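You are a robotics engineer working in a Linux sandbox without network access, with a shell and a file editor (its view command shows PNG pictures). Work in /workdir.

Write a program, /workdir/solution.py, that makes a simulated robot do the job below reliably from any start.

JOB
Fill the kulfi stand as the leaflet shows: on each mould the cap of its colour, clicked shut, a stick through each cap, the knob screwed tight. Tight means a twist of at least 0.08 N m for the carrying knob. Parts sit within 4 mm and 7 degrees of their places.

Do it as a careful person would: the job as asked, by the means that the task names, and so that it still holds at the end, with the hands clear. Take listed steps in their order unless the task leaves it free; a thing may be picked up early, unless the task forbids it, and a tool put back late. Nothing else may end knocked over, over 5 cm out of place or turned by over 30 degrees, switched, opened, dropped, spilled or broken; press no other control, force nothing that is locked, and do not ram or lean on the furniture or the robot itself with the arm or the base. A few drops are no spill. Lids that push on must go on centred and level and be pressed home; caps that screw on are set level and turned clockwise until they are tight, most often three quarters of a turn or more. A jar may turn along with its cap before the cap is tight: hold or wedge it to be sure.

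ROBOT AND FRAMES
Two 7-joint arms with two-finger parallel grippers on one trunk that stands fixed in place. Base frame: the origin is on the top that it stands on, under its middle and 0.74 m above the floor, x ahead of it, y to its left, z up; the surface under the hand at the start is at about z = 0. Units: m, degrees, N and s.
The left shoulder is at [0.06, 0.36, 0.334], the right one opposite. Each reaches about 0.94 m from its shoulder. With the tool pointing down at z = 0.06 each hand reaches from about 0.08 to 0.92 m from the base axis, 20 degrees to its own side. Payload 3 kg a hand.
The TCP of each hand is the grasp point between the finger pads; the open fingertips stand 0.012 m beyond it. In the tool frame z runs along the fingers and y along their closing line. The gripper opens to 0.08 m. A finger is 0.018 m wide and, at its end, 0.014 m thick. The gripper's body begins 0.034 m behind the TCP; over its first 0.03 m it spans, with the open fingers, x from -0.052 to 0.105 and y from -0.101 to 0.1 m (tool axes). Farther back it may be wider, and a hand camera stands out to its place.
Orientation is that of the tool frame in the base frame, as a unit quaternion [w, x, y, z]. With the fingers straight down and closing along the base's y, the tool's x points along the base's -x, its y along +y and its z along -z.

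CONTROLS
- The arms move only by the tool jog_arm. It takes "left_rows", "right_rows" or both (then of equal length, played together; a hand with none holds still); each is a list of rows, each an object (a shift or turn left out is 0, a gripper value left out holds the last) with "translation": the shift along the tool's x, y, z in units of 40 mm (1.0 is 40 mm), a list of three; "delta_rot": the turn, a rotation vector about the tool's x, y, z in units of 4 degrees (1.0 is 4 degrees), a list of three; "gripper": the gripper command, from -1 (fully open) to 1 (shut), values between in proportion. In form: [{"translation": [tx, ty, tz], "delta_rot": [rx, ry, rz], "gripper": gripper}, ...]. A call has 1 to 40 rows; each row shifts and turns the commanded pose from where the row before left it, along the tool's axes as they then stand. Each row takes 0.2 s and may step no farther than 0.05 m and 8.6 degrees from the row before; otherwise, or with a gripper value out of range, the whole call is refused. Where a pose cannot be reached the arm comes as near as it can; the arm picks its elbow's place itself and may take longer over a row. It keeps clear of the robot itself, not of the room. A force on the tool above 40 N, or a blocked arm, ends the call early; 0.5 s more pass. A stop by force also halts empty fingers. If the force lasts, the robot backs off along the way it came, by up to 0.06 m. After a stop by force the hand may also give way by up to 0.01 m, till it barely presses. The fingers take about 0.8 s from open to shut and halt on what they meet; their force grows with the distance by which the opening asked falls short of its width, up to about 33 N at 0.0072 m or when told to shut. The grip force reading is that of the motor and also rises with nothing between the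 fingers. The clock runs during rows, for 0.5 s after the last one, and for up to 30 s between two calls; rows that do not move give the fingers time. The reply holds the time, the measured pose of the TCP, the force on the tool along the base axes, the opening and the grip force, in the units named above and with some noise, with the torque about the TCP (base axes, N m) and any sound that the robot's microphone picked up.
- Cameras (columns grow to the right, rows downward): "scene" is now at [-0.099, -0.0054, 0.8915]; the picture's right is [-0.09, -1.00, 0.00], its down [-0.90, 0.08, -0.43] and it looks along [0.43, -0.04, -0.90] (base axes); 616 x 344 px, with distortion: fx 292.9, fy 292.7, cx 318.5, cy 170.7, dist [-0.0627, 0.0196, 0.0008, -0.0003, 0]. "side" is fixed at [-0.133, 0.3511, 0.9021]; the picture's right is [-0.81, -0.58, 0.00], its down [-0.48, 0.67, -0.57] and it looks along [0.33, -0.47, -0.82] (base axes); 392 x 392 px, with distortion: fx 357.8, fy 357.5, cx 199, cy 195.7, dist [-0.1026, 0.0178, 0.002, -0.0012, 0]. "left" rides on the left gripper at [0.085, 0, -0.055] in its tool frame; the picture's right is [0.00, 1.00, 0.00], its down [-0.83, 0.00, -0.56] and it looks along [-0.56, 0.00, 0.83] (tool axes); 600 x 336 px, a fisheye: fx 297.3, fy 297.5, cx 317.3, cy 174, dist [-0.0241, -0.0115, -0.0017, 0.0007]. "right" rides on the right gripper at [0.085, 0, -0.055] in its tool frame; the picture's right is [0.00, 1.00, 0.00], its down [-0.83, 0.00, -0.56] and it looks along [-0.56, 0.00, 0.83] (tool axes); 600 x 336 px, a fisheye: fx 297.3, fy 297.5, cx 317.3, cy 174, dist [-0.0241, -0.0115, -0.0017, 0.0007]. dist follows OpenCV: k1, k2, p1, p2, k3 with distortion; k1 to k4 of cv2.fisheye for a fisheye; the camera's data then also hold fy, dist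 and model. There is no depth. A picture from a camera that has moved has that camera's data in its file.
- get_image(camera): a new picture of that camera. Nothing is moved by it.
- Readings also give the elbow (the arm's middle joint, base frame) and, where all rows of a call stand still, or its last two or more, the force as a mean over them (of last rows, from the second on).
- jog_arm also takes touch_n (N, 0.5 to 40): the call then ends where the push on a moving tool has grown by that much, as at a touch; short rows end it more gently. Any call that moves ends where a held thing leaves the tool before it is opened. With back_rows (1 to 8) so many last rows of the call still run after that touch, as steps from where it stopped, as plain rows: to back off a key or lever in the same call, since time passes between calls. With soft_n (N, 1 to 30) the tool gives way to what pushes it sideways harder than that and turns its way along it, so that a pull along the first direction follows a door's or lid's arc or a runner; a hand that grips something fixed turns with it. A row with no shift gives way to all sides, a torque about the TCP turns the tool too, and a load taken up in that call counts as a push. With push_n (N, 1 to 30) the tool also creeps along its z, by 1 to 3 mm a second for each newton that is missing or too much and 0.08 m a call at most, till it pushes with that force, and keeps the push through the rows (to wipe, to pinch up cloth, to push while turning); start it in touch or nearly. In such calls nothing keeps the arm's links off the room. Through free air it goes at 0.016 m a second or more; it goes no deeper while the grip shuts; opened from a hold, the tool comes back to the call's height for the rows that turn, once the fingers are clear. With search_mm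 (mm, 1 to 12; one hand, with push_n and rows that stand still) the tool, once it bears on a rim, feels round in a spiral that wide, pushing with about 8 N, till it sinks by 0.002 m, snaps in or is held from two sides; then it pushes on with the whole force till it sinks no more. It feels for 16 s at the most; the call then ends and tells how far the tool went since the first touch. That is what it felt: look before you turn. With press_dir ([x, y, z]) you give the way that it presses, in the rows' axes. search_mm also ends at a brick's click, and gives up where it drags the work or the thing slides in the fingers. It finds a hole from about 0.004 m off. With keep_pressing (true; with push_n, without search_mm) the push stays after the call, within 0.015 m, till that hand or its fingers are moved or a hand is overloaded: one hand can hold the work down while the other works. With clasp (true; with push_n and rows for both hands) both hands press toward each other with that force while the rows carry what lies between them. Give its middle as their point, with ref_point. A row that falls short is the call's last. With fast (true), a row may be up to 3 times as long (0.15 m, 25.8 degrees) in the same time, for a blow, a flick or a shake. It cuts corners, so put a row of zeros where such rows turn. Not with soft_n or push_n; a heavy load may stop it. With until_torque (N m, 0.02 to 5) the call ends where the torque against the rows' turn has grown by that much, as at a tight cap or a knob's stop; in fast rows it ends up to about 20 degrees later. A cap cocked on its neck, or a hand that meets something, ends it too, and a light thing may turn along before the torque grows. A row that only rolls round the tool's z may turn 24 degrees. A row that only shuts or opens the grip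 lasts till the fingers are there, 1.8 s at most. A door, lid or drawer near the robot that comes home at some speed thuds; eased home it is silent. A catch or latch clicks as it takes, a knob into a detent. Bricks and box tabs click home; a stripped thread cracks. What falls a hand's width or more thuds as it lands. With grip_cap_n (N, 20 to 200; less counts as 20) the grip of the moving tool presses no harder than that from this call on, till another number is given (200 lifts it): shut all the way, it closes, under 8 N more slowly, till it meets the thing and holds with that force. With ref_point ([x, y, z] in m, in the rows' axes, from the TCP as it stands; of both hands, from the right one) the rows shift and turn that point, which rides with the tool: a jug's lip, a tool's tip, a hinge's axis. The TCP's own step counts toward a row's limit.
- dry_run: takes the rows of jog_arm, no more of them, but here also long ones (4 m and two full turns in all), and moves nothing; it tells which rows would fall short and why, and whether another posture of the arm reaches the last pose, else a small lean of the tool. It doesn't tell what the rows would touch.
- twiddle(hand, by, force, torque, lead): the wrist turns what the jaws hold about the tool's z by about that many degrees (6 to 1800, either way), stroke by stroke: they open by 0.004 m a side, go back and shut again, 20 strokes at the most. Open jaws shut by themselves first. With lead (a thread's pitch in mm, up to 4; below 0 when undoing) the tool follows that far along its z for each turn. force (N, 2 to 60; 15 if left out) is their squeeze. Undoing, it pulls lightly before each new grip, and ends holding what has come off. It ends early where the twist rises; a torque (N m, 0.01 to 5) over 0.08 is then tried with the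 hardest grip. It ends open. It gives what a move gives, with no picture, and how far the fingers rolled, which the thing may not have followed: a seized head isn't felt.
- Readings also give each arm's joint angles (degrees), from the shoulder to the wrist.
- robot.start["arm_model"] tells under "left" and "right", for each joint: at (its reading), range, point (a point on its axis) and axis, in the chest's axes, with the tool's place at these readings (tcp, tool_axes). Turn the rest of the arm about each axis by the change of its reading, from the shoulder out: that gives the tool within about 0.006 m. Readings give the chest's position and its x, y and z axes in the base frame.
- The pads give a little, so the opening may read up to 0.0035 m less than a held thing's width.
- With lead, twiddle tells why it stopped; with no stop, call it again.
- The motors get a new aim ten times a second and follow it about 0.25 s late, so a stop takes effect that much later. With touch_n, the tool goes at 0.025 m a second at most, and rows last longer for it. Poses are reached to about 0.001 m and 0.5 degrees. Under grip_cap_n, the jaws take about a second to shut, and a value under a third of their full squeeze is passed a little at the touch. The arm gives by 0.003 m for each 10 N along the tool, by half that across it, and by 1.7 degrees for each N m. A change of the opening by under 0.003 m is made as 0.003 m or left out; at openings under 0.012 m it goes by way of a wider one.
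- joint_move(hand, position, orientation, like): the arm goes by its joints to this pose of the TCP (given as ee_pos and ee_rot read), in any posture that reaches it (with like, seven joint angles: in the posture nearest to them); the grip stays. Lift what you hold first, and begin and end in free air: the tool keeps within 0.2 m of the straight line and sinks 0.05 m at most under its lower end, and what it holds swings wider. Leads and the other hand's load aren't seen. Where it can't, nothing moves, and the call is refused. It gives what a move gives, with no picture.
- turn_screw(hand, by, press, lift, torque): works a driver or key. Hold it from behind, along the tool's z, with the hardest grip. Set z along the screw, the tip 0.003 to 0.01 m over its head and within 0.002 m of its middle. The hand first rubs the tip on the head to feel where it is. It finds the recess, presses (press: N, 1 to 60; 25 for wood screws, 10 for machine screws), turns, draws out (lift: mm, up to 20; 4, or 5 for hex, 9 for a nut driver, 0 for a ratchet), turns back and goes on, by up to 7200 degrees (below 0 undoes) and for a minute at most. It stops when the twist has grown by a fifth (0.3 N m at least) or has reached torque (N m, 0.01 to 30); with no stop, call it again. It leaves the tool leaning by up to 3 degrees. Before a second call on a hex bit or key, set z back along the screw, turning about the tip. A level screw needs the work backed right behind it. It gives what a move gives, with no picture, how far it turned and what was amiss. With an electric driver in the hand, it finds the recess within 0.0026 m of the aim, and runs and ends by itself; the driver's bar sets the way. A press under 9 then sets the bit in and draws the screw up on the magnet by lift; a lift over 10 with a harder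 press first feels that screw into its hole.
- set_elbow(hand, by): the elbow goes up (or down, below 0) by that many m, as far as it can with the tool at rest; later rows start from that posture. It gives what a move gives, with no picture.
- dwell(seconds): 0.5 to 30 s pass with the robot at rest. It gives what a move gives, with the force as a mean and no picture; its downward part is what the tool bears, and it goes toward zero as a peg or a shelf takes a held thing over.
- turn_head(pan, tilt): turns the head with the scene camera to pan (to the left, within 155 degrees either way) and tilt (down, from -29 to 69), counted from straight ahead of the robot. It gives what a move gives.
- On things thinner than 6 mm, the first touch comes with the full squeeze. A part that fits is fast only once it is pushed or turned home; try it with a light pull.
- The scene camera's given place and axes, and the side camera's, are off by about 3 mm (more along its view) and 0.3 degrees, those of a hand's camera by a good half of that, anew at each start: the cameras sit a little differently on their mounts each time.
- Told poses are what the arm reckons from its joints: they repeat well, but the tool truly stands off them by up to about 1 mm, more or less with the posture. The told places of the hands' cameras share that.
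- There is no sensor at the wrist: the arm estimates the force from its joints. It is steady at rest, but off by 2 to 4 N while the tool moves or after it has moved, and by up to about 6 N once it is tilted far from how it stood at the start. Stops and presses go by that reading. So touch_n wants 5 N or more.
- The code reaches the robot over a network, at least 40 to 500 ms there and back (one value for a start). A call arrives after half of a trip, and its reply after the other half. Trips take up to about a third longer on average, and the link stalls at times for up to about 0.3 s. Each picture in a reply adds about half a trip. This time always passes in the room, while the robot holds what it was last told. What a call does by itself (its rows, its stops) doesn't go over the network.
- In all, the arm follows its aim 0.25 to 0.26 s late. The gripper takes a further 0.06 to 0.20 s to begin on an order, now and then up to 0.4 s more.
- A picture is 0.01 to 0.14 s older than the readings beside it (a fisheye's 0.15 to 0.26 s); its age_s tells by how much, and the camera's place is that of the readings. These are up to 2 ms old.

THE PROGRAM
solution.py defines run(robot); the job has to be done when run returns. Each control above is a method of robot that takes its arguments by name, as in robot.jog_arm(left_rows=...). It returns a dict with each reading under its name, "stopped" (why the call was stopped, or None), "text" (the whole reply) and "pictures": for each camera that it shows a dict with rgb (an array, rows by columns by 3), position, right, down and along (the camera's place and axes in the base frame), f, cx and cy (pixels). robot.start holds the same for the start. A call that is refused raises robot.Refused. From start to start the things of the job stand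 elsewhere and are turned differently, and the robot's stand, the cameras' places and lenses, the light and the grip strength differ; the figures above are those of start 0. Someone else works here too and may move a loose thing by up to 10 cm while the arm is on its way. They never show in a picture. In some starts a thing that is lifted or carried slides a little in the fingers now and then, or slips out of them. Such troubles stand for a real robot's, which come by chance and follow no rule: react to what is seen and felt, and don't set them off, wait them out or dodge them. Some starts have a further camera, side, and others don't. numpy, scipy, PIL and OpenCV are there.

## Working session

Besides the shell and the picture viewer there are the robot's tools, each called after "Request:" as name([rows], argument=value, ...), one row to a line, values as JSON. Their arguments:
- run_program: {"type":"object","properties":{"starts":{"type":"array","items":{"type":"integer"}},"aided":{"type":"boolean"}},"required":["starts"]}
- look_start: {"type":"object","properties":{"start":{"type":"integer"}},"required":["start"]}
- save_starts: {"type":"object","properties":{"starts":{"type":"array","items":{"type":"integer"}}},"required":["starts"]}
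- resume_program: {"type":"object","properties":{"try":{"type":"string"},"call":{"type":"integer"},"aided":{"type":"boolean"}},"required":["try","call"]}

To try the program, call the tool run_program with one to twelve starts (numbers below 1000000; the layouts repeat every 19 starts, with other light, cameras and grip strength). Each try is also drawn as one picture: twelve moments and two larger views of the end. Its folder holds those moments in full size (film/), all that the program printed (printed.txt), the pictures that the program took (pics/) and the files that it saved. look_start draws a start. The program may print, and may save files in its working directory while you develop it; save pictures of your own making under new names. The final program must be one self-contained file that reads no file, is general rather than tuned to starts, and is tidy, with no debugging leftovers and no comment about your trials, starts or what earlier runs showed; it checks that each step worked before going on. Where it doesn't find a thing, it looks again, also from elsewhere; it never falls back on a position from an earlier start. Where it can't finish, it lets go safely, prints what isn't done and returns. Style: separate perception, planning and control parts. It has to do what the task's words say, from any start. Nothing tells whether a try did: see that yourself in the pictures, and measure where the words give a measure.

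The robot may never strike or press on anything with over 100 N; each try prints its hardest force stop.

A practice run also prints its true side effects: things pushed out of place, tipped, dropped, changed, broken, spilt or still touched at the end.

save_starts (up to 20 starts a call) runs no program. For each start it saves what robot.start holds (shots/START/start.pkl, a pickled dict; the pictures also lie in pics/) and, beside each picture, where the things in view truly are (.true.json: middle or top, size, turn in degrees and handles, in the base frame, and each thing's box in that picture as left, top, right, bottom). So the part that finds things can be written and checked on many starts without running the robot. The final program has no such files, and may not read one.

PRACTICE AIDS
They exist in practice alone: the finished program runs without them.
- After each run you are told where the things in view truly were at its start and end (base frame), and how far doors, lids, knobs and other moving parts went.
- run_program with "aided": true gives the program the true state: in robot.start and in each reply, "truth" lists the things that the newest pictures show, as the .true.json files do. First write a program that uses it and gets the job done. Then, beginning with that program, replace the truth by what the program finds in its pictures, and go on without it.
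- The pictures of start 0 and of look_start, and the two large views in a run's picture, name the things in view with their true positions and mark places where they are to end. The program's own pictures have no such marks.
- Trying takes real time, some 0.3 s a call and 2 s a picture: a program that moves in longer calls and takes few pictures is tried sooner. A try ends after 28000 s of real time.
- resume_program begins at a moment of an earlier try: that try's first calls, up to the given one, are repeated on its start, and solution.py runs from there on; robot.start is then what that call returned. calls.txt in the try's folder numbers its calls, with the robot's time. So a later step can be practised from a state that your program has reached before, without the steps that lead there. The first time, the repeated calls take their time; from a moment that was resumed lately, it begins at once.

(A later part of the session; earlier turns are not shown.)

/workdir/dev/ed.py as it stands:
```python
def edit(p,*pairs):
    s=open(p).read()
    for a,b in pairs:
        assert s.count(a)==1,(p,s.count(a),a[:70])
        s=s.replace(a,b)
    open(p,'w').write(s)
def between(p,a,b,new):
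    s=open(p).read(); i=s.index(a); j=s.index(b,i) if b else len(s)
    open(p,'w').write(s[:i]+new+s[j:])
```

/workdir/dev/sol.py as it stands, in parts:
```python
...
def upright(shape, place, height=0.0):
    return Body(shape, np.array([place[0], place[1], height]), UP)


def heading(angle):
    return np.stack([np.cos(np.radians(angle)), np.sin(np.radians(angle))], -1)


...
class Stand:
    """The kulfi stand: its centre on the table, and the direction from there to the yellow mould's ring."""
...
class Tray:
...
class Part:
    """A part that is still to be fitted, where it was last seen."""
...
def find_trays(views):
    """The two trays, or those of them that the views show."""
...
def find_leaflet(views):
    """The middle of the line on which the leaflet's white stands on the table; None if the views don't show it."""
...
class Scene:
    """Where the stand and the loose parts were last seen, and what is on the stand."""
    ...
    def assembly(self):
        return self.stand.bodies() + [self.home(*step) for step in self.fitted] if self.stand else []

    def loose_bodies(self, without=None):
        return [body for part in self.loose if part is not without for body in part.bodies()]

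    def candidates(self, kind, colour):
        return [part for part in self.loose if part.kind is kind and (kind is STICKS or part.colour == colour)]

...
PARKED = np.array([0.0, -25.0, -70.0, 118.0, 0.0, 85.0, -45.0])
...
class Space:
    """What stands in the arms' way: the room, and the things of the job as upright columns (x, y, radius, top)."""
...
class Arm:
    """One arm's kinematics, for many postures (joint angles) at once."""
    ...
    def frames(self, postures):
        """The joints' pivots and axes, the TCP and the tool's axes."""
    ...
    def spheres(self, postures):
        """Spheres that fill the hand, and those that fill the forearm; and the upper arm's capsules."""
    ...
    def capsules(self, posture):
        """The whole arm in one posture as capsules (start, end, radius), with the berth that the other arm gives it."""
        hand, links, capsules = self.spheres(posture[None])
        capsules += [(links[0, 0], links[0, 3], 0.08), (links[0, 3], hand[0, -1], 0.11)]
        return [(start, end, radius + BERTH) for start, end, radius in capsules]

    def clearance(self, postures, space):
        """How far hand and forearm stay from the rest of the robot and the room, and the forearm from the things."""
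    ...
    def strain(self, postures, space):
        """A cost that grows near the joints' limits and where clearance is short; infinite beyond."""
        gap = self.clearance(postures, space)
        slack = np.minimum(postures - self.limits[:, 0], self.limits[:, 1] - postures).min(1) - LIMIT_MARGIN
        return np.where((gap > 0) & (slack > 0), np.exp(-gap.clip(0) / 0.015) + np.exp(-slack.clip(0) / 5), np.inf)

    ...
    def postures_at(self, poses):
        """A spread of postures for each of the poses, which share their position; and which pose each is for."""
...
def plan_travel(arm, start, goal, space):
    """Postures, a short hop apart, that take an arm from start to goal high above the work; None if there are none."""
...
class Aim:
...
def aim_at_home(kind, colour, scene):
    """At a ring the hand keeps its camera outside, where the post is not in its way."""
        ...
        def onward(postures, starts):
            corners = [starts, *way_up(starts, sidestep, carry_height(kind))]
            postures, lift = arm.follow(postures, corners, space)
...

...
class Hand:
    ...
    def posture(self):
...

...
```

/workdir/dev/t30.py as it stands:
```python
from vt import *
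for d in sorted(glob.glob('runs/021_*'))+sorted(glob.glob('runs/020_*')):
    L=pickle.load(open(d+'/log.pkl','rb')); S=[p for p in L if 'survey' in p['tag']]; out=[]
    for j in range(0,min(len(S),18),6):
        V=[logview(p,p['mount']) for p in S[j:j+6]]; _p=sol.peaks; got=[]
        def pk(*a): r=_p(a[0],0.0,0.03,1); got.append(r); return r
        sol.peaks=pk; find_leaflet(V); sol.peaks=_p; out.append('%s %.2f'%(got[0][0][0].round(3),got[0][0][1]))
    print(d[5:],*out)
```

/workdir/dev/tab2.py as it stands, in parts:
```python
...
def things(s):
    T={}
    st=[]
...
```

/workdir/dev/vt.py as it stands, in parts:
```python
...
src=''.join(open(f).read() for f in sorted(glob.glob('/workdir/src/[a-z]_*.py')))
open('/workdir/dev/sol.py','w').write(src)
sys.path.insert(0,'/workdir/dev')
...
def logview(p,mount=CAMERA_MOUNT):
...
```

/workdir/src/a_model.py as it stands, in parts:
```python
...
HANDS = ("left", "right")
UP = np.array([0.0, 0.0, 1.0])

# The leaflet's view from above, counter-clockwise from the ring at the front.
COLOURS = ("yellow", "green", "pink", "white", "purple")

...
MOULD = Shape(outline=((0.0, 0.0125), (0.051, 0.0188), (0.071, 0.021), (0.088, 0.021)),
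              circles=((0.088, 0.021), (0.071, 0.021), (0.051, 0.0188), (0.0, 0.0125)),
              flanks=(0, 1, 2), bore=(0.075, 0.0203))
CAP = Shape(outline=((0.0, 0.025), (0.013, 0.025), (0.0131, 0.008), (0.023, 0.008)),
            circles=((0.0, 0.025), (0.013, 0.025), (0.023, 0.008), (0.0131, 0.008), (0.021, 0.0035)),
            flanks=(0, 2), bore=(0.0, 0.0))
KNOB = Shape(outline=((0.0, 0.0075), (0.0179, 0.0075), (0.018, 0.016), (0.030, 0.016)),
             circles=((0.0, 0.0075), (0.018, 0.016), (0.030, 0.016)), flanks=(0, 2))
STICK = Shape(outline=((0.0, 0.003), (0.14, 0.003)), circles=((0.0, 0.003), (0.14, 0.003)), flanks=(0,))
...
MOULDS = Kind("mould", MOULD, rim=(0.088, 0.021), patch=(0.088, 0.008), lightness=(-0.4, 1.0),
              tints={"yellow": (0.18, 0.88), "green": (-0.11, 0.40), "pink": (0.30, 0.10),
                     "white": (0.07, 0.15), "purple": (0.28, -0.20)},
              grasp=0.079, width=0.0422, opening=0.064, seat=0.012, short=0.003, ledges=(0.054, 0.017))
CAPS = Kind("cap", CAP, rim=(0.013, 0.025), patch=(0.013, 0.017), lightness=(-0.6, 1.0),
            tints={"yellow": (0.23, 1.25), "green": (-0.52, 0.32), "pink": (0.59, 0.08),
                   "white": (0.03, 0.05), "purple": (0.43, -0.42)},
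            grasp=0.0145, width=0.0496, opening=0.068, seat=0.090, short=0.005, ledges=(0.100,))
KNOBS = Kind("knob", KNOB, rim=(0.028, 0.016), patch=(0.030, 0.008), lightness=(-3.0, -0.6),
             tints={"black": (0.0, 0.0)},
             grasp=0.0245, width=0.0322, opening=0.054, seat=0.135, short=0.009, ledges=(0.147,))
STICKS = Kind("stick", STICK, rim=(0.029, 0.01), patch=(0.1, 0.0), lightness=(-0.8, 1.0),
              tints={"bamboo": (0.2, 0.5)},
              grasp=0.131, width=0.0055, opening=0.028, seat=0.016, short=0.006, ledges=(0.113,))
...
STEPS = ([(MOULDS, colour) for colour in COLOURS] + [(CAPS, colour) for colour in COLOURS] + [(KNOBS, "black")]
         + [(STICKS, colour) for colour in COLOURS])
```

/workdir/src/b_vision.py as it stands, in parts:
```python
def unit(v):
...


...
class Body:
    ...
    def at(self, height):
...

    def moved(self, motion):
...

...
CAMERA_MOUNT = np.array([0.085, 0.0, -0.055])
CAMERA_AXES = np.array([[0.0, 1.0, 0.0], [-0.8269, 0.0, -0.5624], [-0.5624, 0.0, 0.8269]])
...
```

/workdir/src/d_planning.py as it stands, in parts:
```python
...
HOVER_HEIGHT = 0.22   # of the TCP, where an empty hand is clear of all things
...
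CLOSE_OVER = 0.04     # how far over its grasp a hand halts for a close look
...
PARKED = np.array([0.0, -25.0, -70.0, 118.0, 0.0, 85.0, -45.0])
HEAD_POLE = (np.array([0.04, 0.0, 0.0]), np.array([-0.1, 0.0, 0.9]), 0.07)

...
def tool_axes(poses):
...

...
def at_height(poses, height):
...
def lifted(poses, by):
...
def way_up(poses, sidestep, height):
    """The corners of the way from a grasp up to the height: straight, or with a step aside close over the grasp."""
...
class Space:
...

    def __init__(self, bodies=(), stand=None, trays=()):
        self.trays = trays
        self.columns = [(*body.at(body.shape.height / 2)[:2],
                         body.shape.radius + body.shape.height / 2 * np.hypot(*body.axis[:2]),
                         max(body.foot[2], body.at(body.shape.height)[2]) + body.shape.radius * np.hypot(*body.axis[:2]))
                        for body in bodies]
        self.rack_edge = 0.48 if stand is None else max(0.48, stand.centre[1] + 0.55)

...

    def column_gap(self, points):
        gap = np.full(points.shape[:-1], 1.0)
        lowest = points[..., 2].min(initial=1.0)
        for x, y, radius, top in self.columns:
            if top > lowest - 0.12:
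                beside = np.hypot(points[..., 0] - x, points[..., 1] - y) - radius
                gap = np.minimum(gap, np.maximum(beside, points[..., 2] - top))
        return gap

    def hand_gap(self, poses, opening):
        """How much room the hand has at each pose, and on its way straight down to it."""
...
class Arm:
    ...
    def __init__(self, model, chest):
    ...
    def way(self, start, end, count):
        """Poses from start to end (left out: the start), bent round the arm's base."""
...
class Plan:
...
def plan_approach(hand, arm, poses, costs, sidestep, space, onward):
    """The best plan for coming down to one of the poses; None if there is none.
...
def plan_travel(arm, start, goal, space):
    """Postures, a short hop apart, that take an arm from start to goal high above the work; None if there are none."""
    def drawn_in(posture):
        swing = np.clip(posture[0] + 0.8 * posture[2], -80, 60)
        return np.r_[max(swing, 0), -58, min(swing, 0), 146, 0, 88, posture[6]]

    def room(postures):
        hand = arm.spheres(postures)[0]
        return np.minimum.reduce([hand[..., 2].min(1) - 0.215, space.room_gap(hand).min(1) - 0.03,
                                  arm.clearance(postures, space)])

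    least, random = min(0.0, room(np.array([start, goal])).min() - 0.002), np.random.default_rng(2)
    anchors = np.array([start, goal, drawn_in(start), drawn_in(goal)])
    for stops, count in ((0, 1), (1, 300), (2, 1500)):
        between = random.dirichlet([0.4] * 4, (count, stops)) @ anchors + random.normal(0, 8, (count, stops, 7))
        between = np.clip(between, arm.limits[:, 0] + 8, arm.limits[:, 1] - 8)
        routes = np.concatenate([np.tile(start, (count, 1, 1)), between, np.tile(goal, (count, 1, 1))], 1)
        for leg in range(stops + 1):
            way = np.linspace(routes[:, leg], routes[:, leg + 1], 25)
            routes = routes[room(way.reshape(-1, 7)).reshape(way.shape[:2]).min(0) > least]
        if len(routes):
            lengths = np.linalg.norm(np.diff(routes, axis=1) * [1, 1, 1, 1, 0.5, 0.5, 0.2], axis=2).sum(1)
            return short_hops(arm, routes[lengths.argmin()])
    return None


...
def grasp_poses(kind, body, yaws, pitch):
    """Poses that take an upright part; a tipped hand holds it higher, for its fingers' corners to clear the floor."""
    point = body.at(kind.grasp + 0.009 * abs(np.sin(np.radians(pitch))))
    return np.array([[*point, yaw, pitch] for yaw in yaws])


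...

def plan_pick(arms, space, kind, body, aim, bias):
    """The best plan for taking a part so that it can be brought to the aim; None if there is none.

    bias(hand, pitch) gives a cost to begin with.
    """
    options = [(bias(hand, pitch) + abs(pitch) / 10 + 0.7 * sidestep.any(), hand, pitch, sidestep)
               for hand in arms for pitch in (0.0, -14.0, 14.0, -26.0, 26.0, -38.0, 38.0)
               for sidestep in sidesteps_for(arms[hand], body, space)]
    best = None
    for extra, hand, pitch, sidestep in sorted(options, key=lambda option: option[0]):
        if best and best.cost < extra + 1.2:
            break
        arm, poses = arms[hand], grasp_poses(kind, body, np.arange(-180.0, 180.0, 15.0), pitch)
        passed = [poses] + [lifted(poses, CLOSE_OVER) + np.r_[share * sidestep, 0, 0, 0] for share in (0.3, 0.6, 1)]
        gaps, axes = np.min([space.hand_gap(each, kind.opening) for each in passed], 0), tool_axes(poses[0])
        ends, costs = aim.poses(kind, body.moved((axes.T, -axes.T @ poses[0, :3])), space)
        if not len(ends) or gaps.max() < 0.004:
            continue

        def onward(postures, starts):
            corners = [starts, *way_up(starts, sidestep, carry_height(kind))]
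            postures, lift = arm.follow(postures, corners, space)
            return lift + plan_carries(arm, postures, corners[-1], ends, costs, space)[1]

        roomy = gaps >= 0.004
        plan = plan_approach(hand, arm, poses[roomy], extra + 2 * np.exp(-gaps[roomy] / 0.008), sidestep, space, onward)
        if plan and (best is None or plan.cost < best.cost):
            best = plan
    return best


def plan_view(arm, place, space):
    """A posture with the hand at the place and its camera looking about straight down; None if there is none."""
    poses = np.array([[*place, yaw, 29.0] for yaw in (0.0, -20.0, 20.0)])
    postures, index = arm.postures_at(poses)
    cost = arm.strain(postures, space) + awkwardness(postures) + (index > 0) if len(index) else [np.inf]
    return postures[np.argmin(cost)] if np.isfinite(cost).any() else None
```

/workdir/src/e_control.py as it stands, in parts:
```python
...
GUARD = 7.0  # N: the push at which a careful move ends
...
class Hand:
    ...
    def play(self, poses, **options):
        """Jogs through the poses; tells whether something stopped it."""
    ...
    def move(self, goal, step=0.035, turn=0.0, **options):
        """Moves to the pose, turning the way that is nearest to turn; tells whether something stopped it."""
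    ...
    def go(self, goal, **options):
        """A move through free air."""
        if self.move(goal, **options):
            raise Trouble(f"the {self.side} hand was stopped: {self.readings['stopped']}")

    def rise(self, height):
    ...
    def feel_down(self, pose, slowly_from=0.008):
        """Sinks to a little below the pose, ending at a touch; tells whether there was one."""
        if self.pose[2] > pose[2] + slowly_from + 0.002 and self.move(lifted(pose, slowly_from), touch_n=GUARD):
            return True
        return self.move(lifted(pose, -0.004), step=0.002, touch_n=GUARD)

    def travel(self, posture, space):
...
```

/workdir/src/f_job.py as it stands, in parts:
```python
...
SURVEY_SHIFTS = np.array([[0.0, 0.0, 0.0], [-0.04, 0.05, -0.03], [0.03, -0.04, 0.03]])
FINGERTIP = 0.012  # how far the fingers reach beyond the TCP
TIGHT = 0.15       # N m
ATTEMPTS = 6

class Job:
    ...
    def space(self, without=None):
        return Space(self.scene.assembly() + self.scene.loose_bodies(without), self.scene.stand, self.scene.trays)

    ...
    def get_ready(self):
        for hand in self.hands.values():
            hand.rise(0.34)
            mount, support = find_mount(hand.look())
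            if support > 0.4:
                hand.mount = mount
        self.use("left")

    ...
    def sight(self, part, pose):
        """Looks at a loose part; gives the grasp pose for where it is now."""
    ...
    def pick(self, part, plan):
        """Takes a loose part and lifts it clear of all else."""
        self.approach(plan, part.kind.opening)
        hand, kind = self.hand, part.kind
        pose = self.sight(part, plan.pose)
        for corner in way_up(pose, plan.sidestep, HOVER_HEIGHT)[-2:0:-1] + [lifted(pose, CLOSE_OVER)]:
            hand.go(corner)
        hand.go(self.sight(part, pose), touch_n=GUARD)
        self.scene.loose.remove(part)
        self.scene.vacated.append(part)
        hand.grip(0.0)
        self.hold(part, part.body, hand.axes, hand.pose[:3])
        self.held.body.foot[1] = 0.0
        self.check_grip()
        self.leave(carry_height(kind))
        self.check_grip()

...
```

```bash
cd /workdir; cat > /tmp/e1.py <<'E'
import sys; sys.path.insert(0,'/workdir/dev')
from ed import *
P='/workdir/src/d_planning.py'
between(P,'    def __init__(self, bodies=(), stand=None, trays=()):','    def column_gap','''    def __init__(self, bodies=(), trays=(), leaflet=None):
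        self.trays = trays
        self.columns = [(*body.at(body.shape.height / 2)[:2],
                         body.shape.radius + body.shape.height / 2 * np.hypot(*body.axis[:2]),
                         max(body.foot[2], body.at(body.shape.height)[2]) + body.shape.radius * np.hypot(*body.axis[:2]))
                        for body in bodies]
        self.origin, self.doubt = (NEAREST_LEAFLET, 0.14) if leaflet is None else (leaflet, 0.04)

    def room_gap(self, points):
        """How far points are from the table, the leaning leaflet, and the wall with its rack and its door frame."""
        x, y, z = np.moveaxis(points - [*self.origin, 0.0], -1, 0)
        leaflet = np.maximum((0.55 * z - x) * 0.87, z - 0.27)
        rack = np.maximum.reduce([-0.15 - x, 0.615 - self.doubt - y, 0.28 - z])
        door_frame = np.maximum(0.05 - x, 0.69 - self.doubt + y)
        return np.minimum.reduce([z, leaflet, 0.17 - x, rack, door_frame])

''')
edit(P,
('HEAD_POLE = (','NEAREST_LEAFLET = np.array([0.49, 0.0])  # the room is taken to be this tight until the leaflet has been seen\nHEAD_POLE = ('),
('''    least, random = min(0.0, room(np.array([start, goal])).min() - 0.002), np.random.default_rng(2)
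    anchors = np.array([start, goal, drawn_in(start), drawn_in(goal)])
''','''    def least_room(postures):
        """Where an end is short of room, the way may be so too, but less with each degree away from it."""
        away = np.abs(postures[..., None, :6] - anchors[:2, :6]).max(-1)
        return (room(anchors[:2]) - 0.002 + 0.001 * (away - 10).clip(0)).min(-1).clip(None, 0)

    anchors, random = np.array([start, goal, drawn_in(start), drawn_in(goal)]), np.random.default_rng(2)
'''),
('routes = routes[room(way.reshape(-1, 7)).reshape(way.shape[:2]).min(0) > least]','routes = routes[(room(way.reshape(-1, 7)).reshape(way.shape[:2]) > least_room(way)).all(0)]'),
('''    point = body.at(kind.grasp + 0.009 * abs(np.sin(np.radians(pitch))))
''','''    cos, sin = heading(abs(pitch))
    point = body.at(kind.grasp + FINGERTIP * (cos - 1) + FINGER_WIDTH / 2 * sin)
'''),
('''def plan_pick(arms''','''def roomy_grasps(kind, body, pitch, sidestep, space):
    """Grasp poses all round a part to which the hand can come down, and how much room it has at each."""
    poses = grasp_poses(kind, body, np.arange(-185.0, 175.0, 5.0), pitch)
    passed = [poses] + [lifted(poses, CLOSE_OVER) + np.r_[share * sidestep, 0, 0, 0]
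                        for share in (0.3, 0.6, 1) if sidestep.any()]
    gaps = np.min([space.hand_gap(each, kind.opening) for each in passed], 0)
    best = (gaps.reshape(-1, 3) + [0, 0.001, 0]).argmax(1) + np.arange(0, len(poses), 3)
    best = best[gaps[best] >= 0.004]
    return poses[best], gaps[best]


def plan_pick(arms'''),
('''        arm, poses = arms[hand], grasp_poses(kind, body, np.arange(-180.0, 180.0, 15.0), pitch)
        passed = [poses] + [lifted(poses, CLOSE_OVER) + np.r_[share * sidestep, 0, 0, 0] for share in (0.3, 0.6, 1)]
        gaps, axes = np.min([space.hand_gap(each, kind.opening) for each in passed], 0), tool_axes(poses[0])
        ends, costs = aim.poses(kind, body.moved((axes.T, -axes.T @ poses[0, :3])), space)
        if not len(ends) or gaps.max() < 0.004:
            continue
''','''        arm, (poses, gaps) = arms[hand], roomy_grasps(kind, body, pitch, sidestep, space)
        if not len(poses):
            continue
        axes = tool_axes(poses[0])
        ends, costs = aim.poses(kind, body.moved((axes.T, -axes.T @ poses[0, :3])), space)
        if not len(ends):
            continue
'''),
('''        roomy = gaps >= 0.004
        plan = plan_approach(hand, arm, poses[roomy], extra + 2 * np.exp(-gaps[roomy] / 0.008), sidestep, space, onward)
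''','''        plan = plan_approach(hand, arm, poses, extra + 2 * np.exp(-gaps / 0.008), sidestep, space, onward)
'''),
('''def plan_view(''','''def lookout(plan, point):
    """The highest pose on a plan's way down from which the hand's camera has the point well inside its picture."""
    top = way_up(plan.pose, plan.sidestep, HOVER_HEIGHT)[-1]
    for height in np.linspace(HOVER_HEIGHT, plan.pose[2] + CLOSE_OVER, 8):
        pose = at_height(top, height)
        right, down, along = CAMERA_AXES @ ((point - pose[:3]) @ tool_axes(pose) - CAMERA_MOUNT)
        if abs(down) < 0.42 * along and abs(right) < 0.9 * along:
            break
    return pose


def plan_view('''))
edit('/workdir/src/a_model.py',('UP = np.array([0.0, 0.0, 1.0])\n','UP = np.array([0.0, 0.0, 1.0])\nFINGERTIP = 0.012  # how far the fingers reach beyond the TCP\nFINGER_WIDTH = 0.018\n'))
P='/workdir/src/e_control.py'
edit(P,('''        """A move through free air."""
''','''        """A move through free air; one that goes down among the things is slow, and a touch ends it."""
        if goal[2] < min(self.pose[2], HOVER_HEIGHT) - 0.01:
            options["touch_n"] = GUARD
'''),
('''        return self.move(lifted(pose, -0.004), step=0.002, touch_n=GUARD)
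''','''        goal = lifted(pose, -0.007)
        rows = int(np.clip((self.pose[2] - goal[2]) / 0.0018, 2, 40))
        return self.play(self.arm.way(self.pose, goal, rows), touch_n=GUARD) or self.pose[2] > goal[2] + 0.002
'''))
P='/workdir/src/f_job.py'
edit(P,('FINGERTIP = 0.012  # how far the fingers reach beyond the TCP\nTIGHT = 0.15       # N m\n','TIGHT = 0.15  # N m\n'),
('self.scene.stand, self.scene.trays)','self.scene.trays, self.scene.leaflet)'),
('''            hand.rise(0.34)
''','''            hand.rise(0.34)
            hand.go(np.r_[min(hand.pose[0], 0.42), hand.pose[1:]])
'''),
('''        pose = self.sight(part, plan.pose)
''','''        hand.go(lookout(plan, part.body.at(kind.rim[0])))
        pose = self.sight(part, plan.pose)
'''),
('hand.go(self.sight(part, pose), touch_n=GUARD)','hand.go(self.sight(part, pose))'))
E
python3 /tmp/e1.py; python3 dev/t30.py 2>&1 | cut -c1-60; python3 - <<'E'
import sys; sys.path.insert(0,'/workdir/dev')
from tab2 import things
import os; os.chdir('/workdir')
for s in range(19):
    T,st=things(s); print(s,T['kulfi']['centre'][:2],list(T)[-3:], T.get('leaflet'))
E
```

```text
021_start0 [ 0.554 -0.11 ] 0.72
021_start1 [ 0.556 -0.006] 0.79
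021_start10 [0.498 0.088] 0.74
021_start11 [0.55  0.008] 0.78 [0.55  0.008] 0.79 [0.548 0.0
021_start12 [0.556 0.054] 0.82 [0.558 0.054] 0.79 [0.556 0.0
021_start2 [ 0.554 -0.106] 0.80 [ 0.554 -0.104] 0.76 [ 0.552
021_start3 [ 0.554 -0.062] 0.77
021_start5 [0.55  0.008] 0.72
021_start6 [ 0.556 -0.016] 0.80 [ 0.558 -0.016] 0.77
021_start7 [0.556 0.126] 0.82 [0.556 0.126] 0.79 [0.556 0.12
021_start8 [ 0.55  -0.044] 0.72 [ 0.552 -0.046] 0.68 [ 0.55 
021_start9 [0.556 0.02 ] 0.74
020_start13 [0.55  0.062] 0.79 [0.55  0.062] 0.76 [0.548 0.0
020_start4 [0.55  0.008] 0.70
0 [0.342, -0.079] ['pink', 'white', 'purple'] None
1 [0.401, 0.002] ['pink', 'white', 'purple'] None
2 [0.367, -0.092] ['pink', 'white', 'purple'] None
3 [0.401, -0.057] ['pink', 'white', 'purple'] None
4 [0.422, 0.033] ['pink', 'white', 'purple'] None
5 [0.423, 0.021] ['pink', 'white', 'purple'] None
6 [0.387, 0.016] ['pink', 'white', 'purple'] None
7 [0.341, 0.105] ['pink', 'white', 'purple'] None
8 [0.405, -0.061] ['pink', 'white', 'purple'] None
9 [0.421, 0.008] ['pink', 'white', 'purple'] None
10 [0.34, 0.108] ['pink', 'white', 'purple'] None
11 [0.392, 0.026] ['pink', 'white', 'purple'] None
12 [0.34, 0.064] ['pink', 'white', 'purple'] None
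13 [0.405, 0.063] ['pink', 'white', 'purple'] None
14 [0.334, -0.091] ['pink', 'white', 'purple'] None
15 [0.406, -0.055] ['pink', 'white', 'purple'] None
16 [0.352, 0.122] ['pink', 'white', 'purple'] None
17 [0.352, 0.0] ['pink', 'white', 'purple'] None
18 [0.403, -0.086] ['pink', 'white', 'purple'] None
```

```bash
cd /workdir; cat > dev/t31.py <<'E'
from vt import *
out={}
for d in sorted(glob.glob('runs/021_*'))+sorted(glob.glob('runs/020_*'))+sorted(glob.glob('runs/019_*'))+sorted(glob.glob('runs/011_*')):
    s=int(d.split('start')[1])
    if s in out or not glob.glob(d+'/log.pkl'): continue
    L=pickle.load(open(d+'/log.pkl','rb')); S=[p for p in L if 'survey' in p.get('tag','')][:6]
    if len(S)<6: continue
    V=[logview(p,p.get('mount',CAMERA_MOUNT)) for p in S]; tr=sorted(find_trays(V),key=lambda t:t.centre[1]); lf=find_leaflet(V)
    out[s]=([(t.centre,t.angle) for t in tr],lf); print(s,out[s])
pickle.dump(out,open('dev/room.pkl','wb'))
E
python3 dev/t31.py
```

```text
0 ([(array([ 0.35 , -0.402]), np.float64(6.0)), (array([0.382, 0.202]), np.float64(0.0))], array([ 0.554, -0.11 ]))
1 ([(array([ 0.356, -0.296]), np.float64(-4.5)), (array([0.382, 0.302]), np.float64(0.0))], array([ 0.556, -0.006]))
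10 ([(array([ 0.32 , -0.188]), np.float64(1.5)), (array([0.332, 0.402]), np.float64(0.0))], array([0.498, 0.088]))
11 ([(array([ 0.346, -0.284]), np.float64(3.0)), (array([0.382, 0.304]), np.float64(0.0))], array([0.55 , 0.008]))
12 ([(array([ 0.336, -0.242]), np.float64(0.0)), (array([0.384, 0.352]), np.float64(0.0))], array([0.556, 0.054]))
2 ([(array([ 0.364, -0.39 ]), np.float64(0.0)), (array([0.352, 0.206]), np.float64(4.5))], array([ 0.554, -0.106]))
3 ([(array([ 0.374, -0.36 ]), np.float64(1.5)), (array([0.362, 0.228]), np.float64(3.0))], array([ 0.554, -0.062]))
5 ([(array([ 0.35 , -0.294]), np.float64(0.0)), (array([0.374, 0.3  ]), np.float64(1.5))], array([0.55 , 0.008]))
6 ([(array([ 0.35, -0.31]), np.float64(10.5)), (array([0.382, 0.302]), np.float64(0.0))], array([ 0.556, -0.016]))
7 ([(array([ 0.346, -0.196]), np.float64(-1.5)), (array([0.362, 0.41 ]), np.float64(-3.0))], array([0.556, 0.126]))
8 ([(array([ 0.364, -0.356]), np.float64(4.5)), (array([0.382, 0.252]), np.float64(0.0))], array([ 0.55 , -0.044]))
9 ([(array([ 0.34 , -0.292]), np.float64(6.0)), (array([0.37 , 0.286]), np.float64(3.0))], array([0.556, 0.02 ]))
13 ([(array([ 0.376, -0.238]), np.float64(1.5)), (array([0.366, 0.364]), np.float64(3.0))], array([0.55 , 0.062]))
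4 ([(array([ 0.372, -0.276]), np.float64(3.0)), (array([0.366, 0.3  ]), np.float64(0.0))], array([0.55 , 0.008]))
```

```bash
cd /workdir; cat > dev/t3.py <<'E'
from vt import *
from tab2 import things
names=dict(mango=0,pista=1,rose=2,malai=3,jamun=4)
ROOM=pickle.load(open('/workdir/dev/room.pkl','rb'))
def truth_scene(s):
    T,st=things(s); sc=Scene(); sc.stand=Stand(np.array(T['kulfi']['centre'][:2]),(T['kulfi']['yaw']-90-144)%72+144.)
    for n,k in names.items(): sc.loose.append(Part(MOULDS,COLOURS[k],upright(MOULD,T[n]['centre'],T[n]['foot_top_z'][0])))
    for n in COLOURS: sc.loose.append(Part(CAPS,n,upright(CAP,T[n]['centre'],0.004)))
    y,p=np.array(T['yellow']['centre']),np.array(T['pink']['centre']); sc.loose.append(Part(KNOBS,'black',upright(KNOB,y+0.1035*unit(y-p),0.004)))
    for x in st: sc.loose.append(Part(STICKS,'bamboo',upright(STICK,x,0.004)))
    if s in ROOM: sc.trays=[Tray(*t) for t in ROOM[s][0]]; sc.leaflet=ROOM[s][1]
    else:
        a=T['yellow']['yaw']+90; c=y[:2]+0.015*heading(a)-0.018*heading(a+90)
        sc.trays=[Tray(c,a),Tray(np.array([0.372,c[1]+0.597]),0.)]; sc.leaflet=np.array([0.552,c[1]+0.295])
    return sc
def arms_of(s):
    S=pickle.load(open(f'shots/{s}/start.pkl','rb'))
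    arms={h:Arm(S['arm_model'][h],np.array(S['chest position'])) for h in HANDS}
    for h,o in(('left','right'),('right','left')): arms[h].neighbours+=arms[o].capsules(PARKED)
    return arms
def space_of(sc,part=None): return Space(sc.assembly()+sc.loose_bodies(part),sc.trays,sc.leaflet)
if __name__=='__main__':
  for s in map(int,sys.argv[1:]):
    sc=truth_scene(s); arms=arms_of(s)
    use='right'; out=[]; t=time.time()
    for kind,c in STEPS:
        part=sc.candidates(kind,c)[0]; sp=space_of(sc,part)
        pl=plan_pick(arms,sp,kind,part.body,aim_at_home(kind,c,sc),lambda h,p:0.8*(h!=use))
        if pl is None: out.append('NONE')
        else:
            use=pl.hand; ok=plan_travel(arms[use],PARKED,pl.posture,sp) is not None
            out.append('%s%s:%.1f%s'%(use[0],'%+d'%pl.pose[4] if pl.pose[4] else '',pl.cost,'s'*int(pl.sidestep.any())+('' if ok else '!T')))
        sc.loose.remove(part); sc.fitted.append((kind,c))
    print(s,' '.join(out[:5]),'|',' '.join(out[5:10]),'|',out[10],'|',' '.join(out[11:]),'%.0fs'%(time.time()-t),flush=True)
E
export OMP_NUM_THREADS=1 OPENBLAS_NUM_THREADS=1; (timeout 570 python3 dev/t3.py 0 1 2 3 4 5 6 7 8 9 > /tmp/o1 2>&1 &  timeout 570 python3 dev/t3.py 10 11 12 13 14 15 16 17 18 > /tmp/o2 2>&1; wait); cat /tmp/o1 /tmp/o2
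```

```text
0 r:0.5 r:0.9 r:0.2 r:0.0 r-14:3.2 | l:2.5 l-14:4.7 l-14:3.2 NONE NONE | r+14:4.0 | r:1.0 r:1.3 r:0.6 r:0.5 r:0.9 58s
1 r:0.2 l:1.8 r:0.9 r:0.0 r-14:4.2s | l:1.5 l:2.2 l:1.2 l:0.7 l:2.6 | l:0.6 | l:0.2 l:0.7 l:0.2 r:1.5 r:1.1 24s
2 r:0.3 r:0.7 r:0.3 r:0.0 r:2.1 | l:1.9 l-14:3.9 r-14:6.0 l:3.1s l-26:6.3 | r+14:4.1 | r:0.4 r:0.9 r:0.5 r:0.4 r:0.9 52s
3 r:0.2 r:0.2 r:0.1 r:0.1 r:0.6 | l:1.6 l:1.9 l:1.2 l:0.9 l-14:4.2 | l-26:3.5 | l:0.2 r:1.1 r:0.3 r:0.5 r:0.6 30s
4 r:0.2 r-14:1.8 r:0.1 r:0.1 r-14:3.5 | l:1.5 l:1.9 l:1.2 l:0.7 l:1.5 | l:0.4 | l:0.2 l:0.8 l:0.1 r:1.3 r:0.8 23s
5 r:0.2 l:1.6 r:0.9 r:0.2 r-14:3.5 | l:1.5 l:1.5 l:1.3 l:0.8 l-14:2.9 | l:0.6 | l:0.2 l:0.4 l:0.4 r:1.5 r:1.1 24s
6 r:0.2 l:1.9 r:0.9 r:0.0 r-14:3.0 | l:1.6 l:2.6 l:1.2 l:1.1 l-14:3.1 | l-14:2.1 | l:0.2 l:0.8 l:0.1 r:1.4 r:0.9 26s
7 r:0.9 l:1.8 l-14:2.9 l:0.2 r-26:4.6 | r:2.5 l:3.0 l:1.2 l:1.0 l:2.1 | l:0.6 | l:1.1 l:0.8 l:0.1 l:0.2 l:0.9 24s
8 r:0.2 r:0.5 r:0.1 r:0.0 r:3.0 | l:1.6 l:2.8 l:1.2 l:1.2 l-14:4.1 | l-26:3.4 | l:0.2 l:0.9 r:1.2 r:0.5 r:0.8 35s
9 r:0.1 r-14:1.7 r:0.1 r:0.0 r:3.2 | l:1.6 l:2.2 l:1.3 l:0.9 l-14:3.2 | l:0.5 | l:0.2 l:0.7 l:0.1 r:1.6 r:1.1 25s
10 r:1.6 l:3.5 r-14:2.6 r:0.6 r-14:3.0 | l:2.6 l:2.0 l:1.4 l:1.3 l:2.8 | l:0.6 | l:0.9 l:0.8 l:0.1 l:0.2 l:1.2 31s
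11 r:0.2 l:1.5 r:0.9 r:0.0 r-14:2.6 | l:1.6 l:1.6 l:1.2 l:0.8 l:2.8s | l:0.5 | l:0.2 l:0.4 l:0.3 r:1.5 r:1.1 24s
12 r:0.2 l:3.4 r:0.9 r:0.0 r-26:5.4 | l:1.7 l:1.5 l:1.3 l:0.9 l:3.0s | l:0.5 | l:0.4 l:0.7 l:0.2 l:0.2 r:2.1 25s
13 r:0.3 l-14:3.7 r:1.0 r:0.1 r-14:2.6 | l:1.5 l:1.6 l:1.2 l:0.7 l:1.0 | l:0.4 | l:0.3 l:0.7 l:0.2 l:0.2 r:1.4 22s
14 r:1.1 r:0.9 r:0.1 r:0.1 r:2.0 | l:1.7 l-14:4.4 l-26:6.1 l:2.3 l-26:8.4 | r+14:4.9 | r:1.7 r:1.5 r:0.9 r:0.8 r:0.7 41s
15 r:0.2 r:0.2 r:0.1 r:0.0 r:2.5 | l:1.6 l:2.2 l:1.2 l:1.0 l-14:3.8 | l-26:3.3 | l:0.2 r:1.1 r:0.3 r:0.5 r:0.8 32s
16 r:0.7 l:3.1 l-14:3.2 l:1.8 r-14:4.7 | l:2.4 l:1.8 l:1.2 l:1.1 l:2.8 | l:0.7 | l:0.8 l:0.7 l:0.2 l:0.3 l:1.4 20s
17 r:0.2 l:1.8 r:0.9 r:0.0 r-14:2.6 | l:1.6 l:2.6 l:1.1 l:0.9 l-14:3.0 | l-14:2.1 | l:0.2 l:0.6 l:0.2 r:1.4 r:1.0 24s
18 r:0.2 r:0.3 r:0.1 r:0.1 r-14:4.1 | l:1.8 l-14:4.4 l-14:3.1 l:1.9s NONE | r+14:4.8 | r:0.6 r:0.8 r:0.6 r:0.6 r:1.0 45s
```

```bash
cd /workdir; grep -n -A6 "== white-cap\|== purple-cap" runs/021_start0/trace.txt | cut -c1-170; cat > dev/t32.py <<'E'
from t3 import *
s=int(sys.argv[1]); sc=truth_scene(s); arms=arms_of(s); tgt=(KINDS[sys.argv[3]],sys.argv[2])
for kind,c in STEPS:
    part=sc.candidates(kind,c)[0]
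    if (kind,c)==tgt: break
    sc.loose.remove(part); sc.fitted.append((kind,c))
sp=space_of(sc,part); aim=aim_at_home(kind,c,sc); print(part.body.foot, aim.foot, aim.yaws)
_pa=sol.plan_approach
def pa(hand,arm,poses,costs,sidestep,space,onward):
    postures,index=arm.postures_at(poses); c1=arm.strain(postures,space); n={}
    def on(p,q):
        r=onward(p,q); n['up']=len(p); n['on']=np.isfinite(r).sum(); n['yaws']=sorted(set(q[:,3].round().astype(int).tolist())); return r
    r=_pa(hand,arm,poses,costs,sidestep,space,on)
    print(hand,poses[0,4],sidestep.any(),'poses',len(poses),'ik',len(postures),'clear',np.isfinite(c1).sum(),n,r and (round(r.cost,1),r.pose[3]))
    return r
sol.plan_approach=pa
plan_pick(arms,sp,kind,part.body,aim,lambda h,p:0)
E
python3 dev/t32.py 0 white cap | cut -c1-220
```

```text
377:== white-cap
378-280 t388.8 l jog t_rows=3 [ 0.3892 -0.1238  0.3099] [136.8   0.1] F[ 0.7 -0.8 -1.4] w0.0233 q[54,7,2,112,0,60,-167]  
379-281 t392.5 l joi  [ 0.36   -0.2411  0.3102] [-120.     0.3] F[ 0.5  0.4 -0.8] w0.0233 q[27,30,46,90,-23,70,-43] 1.5 
380-282 t393.7 l jog t_rows=1 [ 0.36   -0.2411  0.31  ] [-120.     0.3] F[ 0.6  0.4 -0.8] w0.0681 q[27,30,46,90,-23,70,-43]  
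381-283 t395.1 l jog t_rows=4 [ 0.3077 -0.2994  0.2191] [-120.     0.1] F[ 0.9 -0.7 -1.4] w0.0681 q[38,42,41,86,-29,64,-35]  
382-   picture 52 white-cap sight<pick
383-      fit track_part n1 r10 support 0.68 foot [ 0.2419 -0.3137  0.004 ] moved [1.9 2.3 0. ] turn [0. 0. 0.]
--
423:== purple-cap
424-314 t449.2 l jog t_rows=3 [ 0.3981 -0.0478  0.3102] [-151.4    0.4] F[ 0.2  0.2 -1.6] w0.0226 q[-16,-4,66,124,4,58,-104]  
425-315 t453.8 l joi  [0.2714 0.4234 0.4947] [-74.8 -28.9] F[ 2.4  1.3 -1.2] w0.0226 q[11,-63,-28,140,5,102,-74] 0.2 
426-316 t455.6 l joi  [0.2936 0.5257 0.3558] [-34.2 -40.7] F[ 3.3  2.6 -2.7] w0.0226 q[9,-52,-65,147,12,89,-48] 0.9 
427-317 t457.2 l joi  [0.21   0.7932 0.3861] [18.4 -8. ] F[ 2.2  0.5 -1.3] w0.0226 q[0,-24,-70,118,1,85,-46] 0.7 
428-318 t459.1 r joi  [ 0.3172 -0.5212  0.3104] [-15.  26.] F[ 0.2 -0.4  1.2] w0.064 q[7,-30,-32,145,-17,88,1] 1.4 
429-319 t460.1 r jog t_rows=1 [ 0.317  -0.5211  0.3102] [-15.   26.1] F[-0.4  0.4  1.6] w0.0681 q[7,-30,-32,145,-17,88,1]  
[ 0.243 -0.315  0.004] [ 0.398 -0.048  0.09 ] [569. 557. 581.]
left 0.0 False poses 16 ik 720 clear 77 {'up': 32, 'on': np.int64(22), 'yaws': [-130, -120, -50, -35, 60, 130, 145]} None
right 0.0 False poses 16 ik 960 clear 131 {} None
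left 0.0 True poses 16 ik 720 clear 75 {'up': 60, 'on': np.int64(47), 'yaws': [-130, -120, -110, -50, -35, 60, 70, 130, 145]} None
right 0.0 True poses 16 ik 960 clear 131 {} None
left -14.0 False poses 14 ik 700 clear 83 {'up': 58, 'on': np.int64(47), 'yaws': [-130, -120, -105, -35, 130]} None
right -14.0 False poses 14 ik 838 clear 39 {} None
left -14.0 True poses 14 ik 700 clear 83 {'up': 80, 'on': np.int64(69), 'yaws': [-130, -120, -105, -35, 130]} None
right -14.0 True poses 14 ik 837 clear 39 {} None
left -26.0 False poses 11 ik 600 clear 97 {'up': 57, 'on': np.int64(56), 'yaws': [120, 130]} None
right -26.0 False poses 11 ik 597 clear 22 {} None
left -26.0 True poses 11 ik 600 clear 102 {'up': 16, 'on': np.int64(16), 'yaws': [-115, -105, -90]} None
right -26.0 True poses 11 ik 591 clear 21 {} None
```

```bash
cd /workdir; cat > dev/t33.py <<'E'
from t3 import *
sc=truth_scene(0); arms=arms_of(0); sp=space_of(sc); arm=arms['left']
goal=np.array([27,30,46,90,-23,70,-43.])
def parts(p):
    hand=arm.spheres(p)[0]
    return np.c_[hand[..., 2].min(1) - 0.215, sp.room_gap(hand).min(1) - 0.03, arm.clearance(p, sp)]
print(parts(np.array([PARKED,goal])))
print(plan_travel(arm,PARKED,goal,sp))
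def drawn_in(posture):
    swing = np.clip(posture[0] + 0.8 * posture[2], -80, 60)
    return np.r_[max(swing, 0), -58, min(swing, 0), 146, 0, 88, posture[6]]
for a,b in((PARKED,goal),(PARKED,drawn_in(PARKED)),(drawn_in(PARKED),drawn_in(goal)),(drawn_in(goal),goal)):
    w=np.linspace(a,b,9); print(a,b); print(np.c_[arm.frames(w)[2],parts(w)].round(3))
E
python3 dev/t33.py
```

```text
[[0.1693 0.143  0.1664]
 [0.0947 0.2461 0.1378]]
None
[  0. -25. -70. 118.   0.  85. -45.] [ 27.  30.  46.  90. -23.  70. -43.]
[[ 0.21   0.793  0.386  0.169  0.143  0.166]
 [ 0.336  0.752  0.425  0.21   0.007  0.021]
 [ 0.459  0.666  0.442  0.227 -0.123 -0.124]
 [ 0.561  0.54   0.435  0.22  -0.174 -0.16 ]
 [ 0.623  0.381  0.408  0.193 -0.002 -0.   ]
 [ 0.633  0.206  0.37   0.155 -0.018 -0.008]
 [ 0.587  0.033  0.333  0.118  0.024  0.036]
 [ 0.49  -0.121  0.309  0.094  0.124  0.137]
 [ 0.356 -0.241  0.31   0.095  0.246  0.138]]
[  0. -25. -70. 118.   0.  85. -45.] [  0. -58. -56. 146.   0.  88. -45.]
[[0.21  0.793 0.386 0.169 0.143 0.166]
 [0.221 0.767 0.379 0.157 0.132 0.157]
 [0.231 0.74  0.375 0.148 0.122 0.147]
 [0.24  0.712 0.372 0.142 0.113 0.139]
 [0.247 0.684 0.371 0.138 0.106 0.131]
 [0.253 0.655 0.371 0.135 0.1   0.125]
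 [0.257 0.626 0.372 0.134 0.095 0.12 ]
 [0.26  0.596 0.373 0.134 0.093 0.116]
 [0.26  0.567 0.374 0.135 0.092 0.115]]
[  0. -58. -56. 146.   0.  88. -45.] [ 60. -58.   0. 146.   0.  88. -43.]
[[ 0.26   0.567  0.374  0.135  0.092  0.115]
 [ 0.296  0.519  0.394  0.165  0.046  0.063]
 [ 0.32   0.464  0.413  0.193  0.005  0.017]
 [ 0.332  0.403  0.429  0.214 -0.023 -0.013]
 [ 0.329  0.34   0.442  0.227  0.02  -0.003]
 [ 0.313  0.279  0.453  0.238  0.084  0.063]
 [ 0.283  0.223  0.461  0.246  0.109  0.077]
 [ 0.241  0.174  0.465  0.25   0.163  0.107]
 [ 0.189  0.136  0.467  0.252  0.208  0.117]]
[ 60. -58.   0. 146.   0.  88. -43.] [ 27.  30.  46.  90. -23.  70. -43.]
[[ 0.189  0.136  0.467  0.252  0.208  0.117]
 [ 0.215  0.094  0.476  0.261  0.257  0.077]
 [ 0.238  0.044  0.473  0.258  0.311  0.054]
 [ 0.26  -0.009  0.459  0.244  0.364  0.054]
 [ 0.28  -0.063  0.434  0.219  0.346  0.074]
 [ 0.298 -0.115  0.403  0.188  0.329  0.107]
 [ 0.314 -0.163  0.37   0.155  0.312  0.125]
 [ 0.333 -0.205  0.338  0.123  0.284  0.132]
 [ 0.356 -0.241  0.31   0.095  0.246  0.138]]
```

```bash
cd /workdir; cat > dev/t33.py <<'E'
from t3 import *
for s,h in((0,'left'),(10,'right')):
  sc=truth_scene(s); arms=arms_of(s); sp=space_of(sc); arm=arms[h]
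  def parts(p):
    hand=arm.spheres(p)[0]
    return np.c_[hand[..., 2].min(1) - 0.215, sp.room_gap(hand).min(1) - 0.03, arm.clearance(p, sp)]
  for q2,q4,q6 in((-58,146,88),(-66,146,88),(-70,146,88),(-70,150,88),(-75,146,80),(-75,140,70),(-80,146,80),(-66,140,70)):
    out=[]
    for q7 in(-200,-150,-100,-45,0,60,110):
        w=np.array([[max(sw,0),q2,min(sw,0),q4,0,q6,q7] for sw in np.linspace(-80,60,15)]); out.append(parts(w).min(0))
    print(s,h,q2,q4,q6,np.min(out,0).round(3),arm.frames(w[8:9])[2].round(3))
E
python3 dev/t33.py
```

```text
0 left -58 146 88 [ 0.017 -0.018 -0.005] [[0.319 0.36  0.467]]
0 left -66 146 88 [0.031 0.008 0.029] [[0.298 0.36  0.502]]
0 left -70 146 88 [0.039 0.023 0.044] [[0.285 0.36  0.518]]
0 left -70 150 88 [0.029 0.02  0.041] [[0.284 0.36  0.484]]
0 left -75 146 80 [0.052 0.031 0.066] [[0.29 0.36 0.56]]
0 left -75 140 70 [0.072 0.046 0.092] [[0.298 0.36  0.649]]
0 left -80 146 80 [0.064 0.058 0.097] [[0.269 0.36  0.579]]
0 left -66 140 70 [ 0.055 -0.006  0.027] [[0.344 0.36  0.607]]
10 right -58 146 88 [0.016 0.124 0.087] [[ 0.319 -0.36   0.467]]
10 right -66 146 88 [0.031 0.148 0.089] [[ 0.298 -0.36   0.502]]
10 right -70 146 88 [0.039 0.164 0.089] [[ 0.285 -0.36   0.518]]
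10 right -70 150 88 [0.029 0.161 0.068] [[ 0.284 -0.36   0.483]]
10 right -75 146 80 [0.052 0.175 0.104] [[ 0.29 -0.36  0.56]]
10 right -75 140 70 [0.072 0.189 0.114] [[ 0.298 -0.36   0.648]]
10 right -80 146 80 [0.064 0.202 0.109] [[ 0.269 -0.36   0.579]]
10 right -66 140 70 [0.055 0.131 0.105] [[ 0.344 -0.36   0.607]]
```

View /workdir/runs/021_start0/film.png

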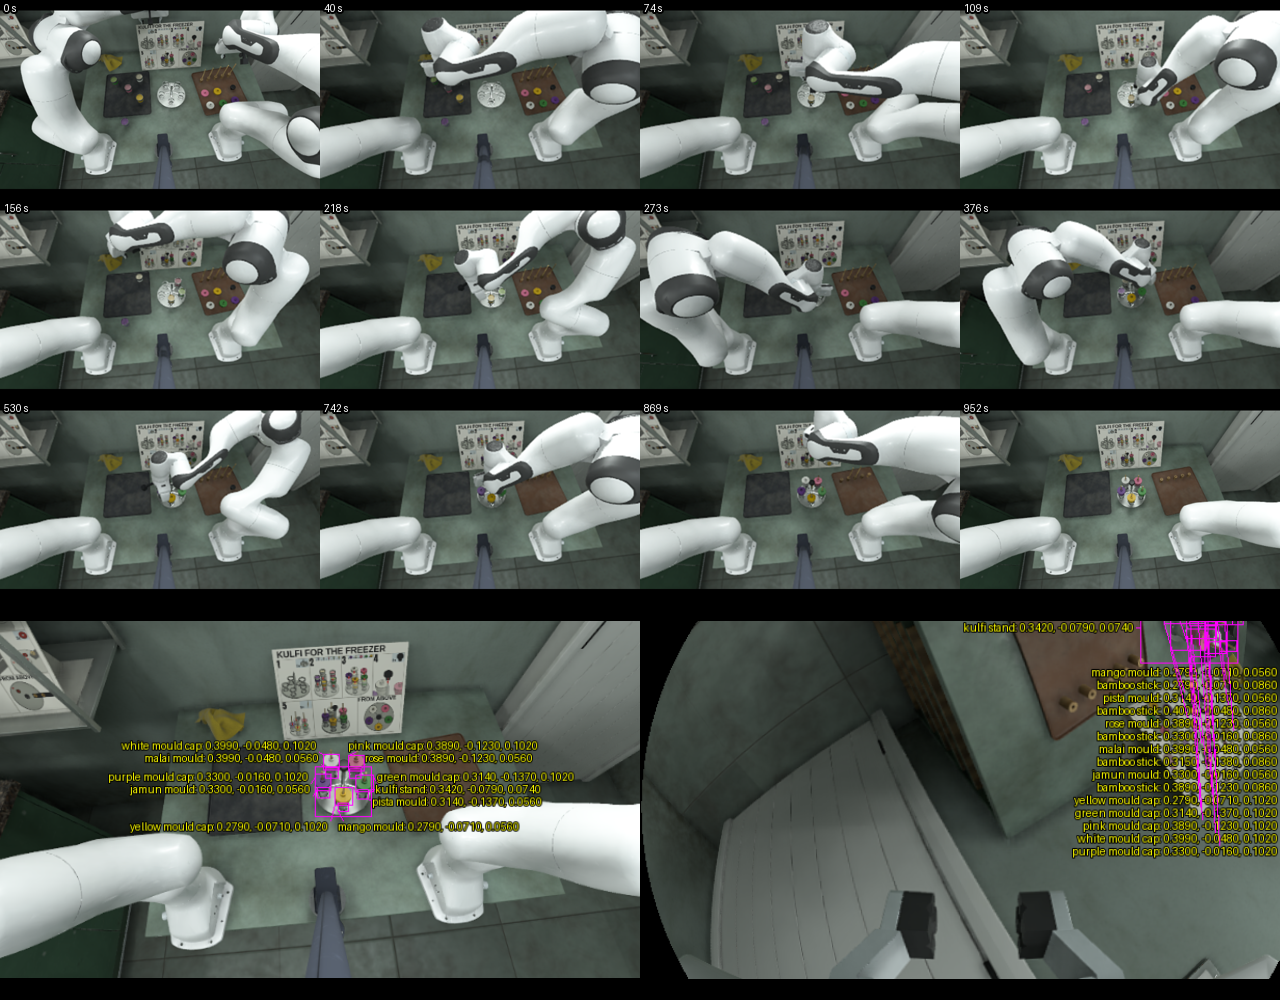

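```bash
cd /workdir; sed -i 's/return np.r_\[max(swing, 0), -58, min(swing, 0), 146, 0, 88, posture\[6\]\]/return np.r_[max(swing, 0), -76, min(swing, 0), 146, 0, 80, posture[6]]/' src/d_planning.py; export OMP_NUM_THREADS=1 OPENBLAS_NUM_THREADS=1; (timeout 570 python3 dev/t3.py 0 2 14 > /tmp/o1 2>&1 &  timeout 570 python3 dev/t32.py 18 purple cap > /tmp/o2 2>&1; wait); cat /tmp/o1; cut -c1-200 /tmp/o2
```

```text
0 r:0.5 r:0.9 r:0.2 r:0.0 r-14:3.2 | l:2.5 l-14:4.7 l:1.1 l:2.3s NONE | r+14:4.0 | r:1.0 r:1.3 r:0.6 r:0.5 r:0.9 28s
2 r:0.3 r:0.7 r:0.3 r:0.0 r:2.1 | l:1.9 l:3.7 l:1.2 l:1.3 l-26:6.1 | r+14:4.1 | r:0.4 r:0.9 r:0.5 r:0.4 r:0.9 30s
14 r:1.1 r:0.9 r:0.1 r:0.1 r:2.0 | l:1.7 l-14:4.4 l:1.2 l:2.3 l-26:8.4 | r+14:4.9 | r:1.7 r:1.5 r:0.9 r:0.8 r:0.7 31s
[ 0.244 -0.465  0.004] [ 0.4185 -0.0239  0.09  ] [616. 604. 628.]
left 0.0 False poses 20 ik 0 clear 0 {} None
right 0.0 False poses 20 ik 1200 clear 183 {} None
left 0.0 True poses 20 ik 0 clear 0 {} None
right 0.0 True poses 20 ik 1200 clear 183 {} None
left -14.0 False poses 15 ik 0 clear 0 {} None
right -14.0 False poses 15 ik 893 clear 45 {} None
left -14.0 True poses 15 ik 0 clear 0 {} None
right -14.0 True poses 15 ik 894 clear 45 {} None
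left -26.0 False poses 8 ik 40 clear 2 {} None
right -26.0 False poses 8 ik 445 clear 9 {} None
left -26.0 True poses 8 ik 40 clear 2 {} None
right -26.0 True poses 8 ik 445 clear 9 {} None
```

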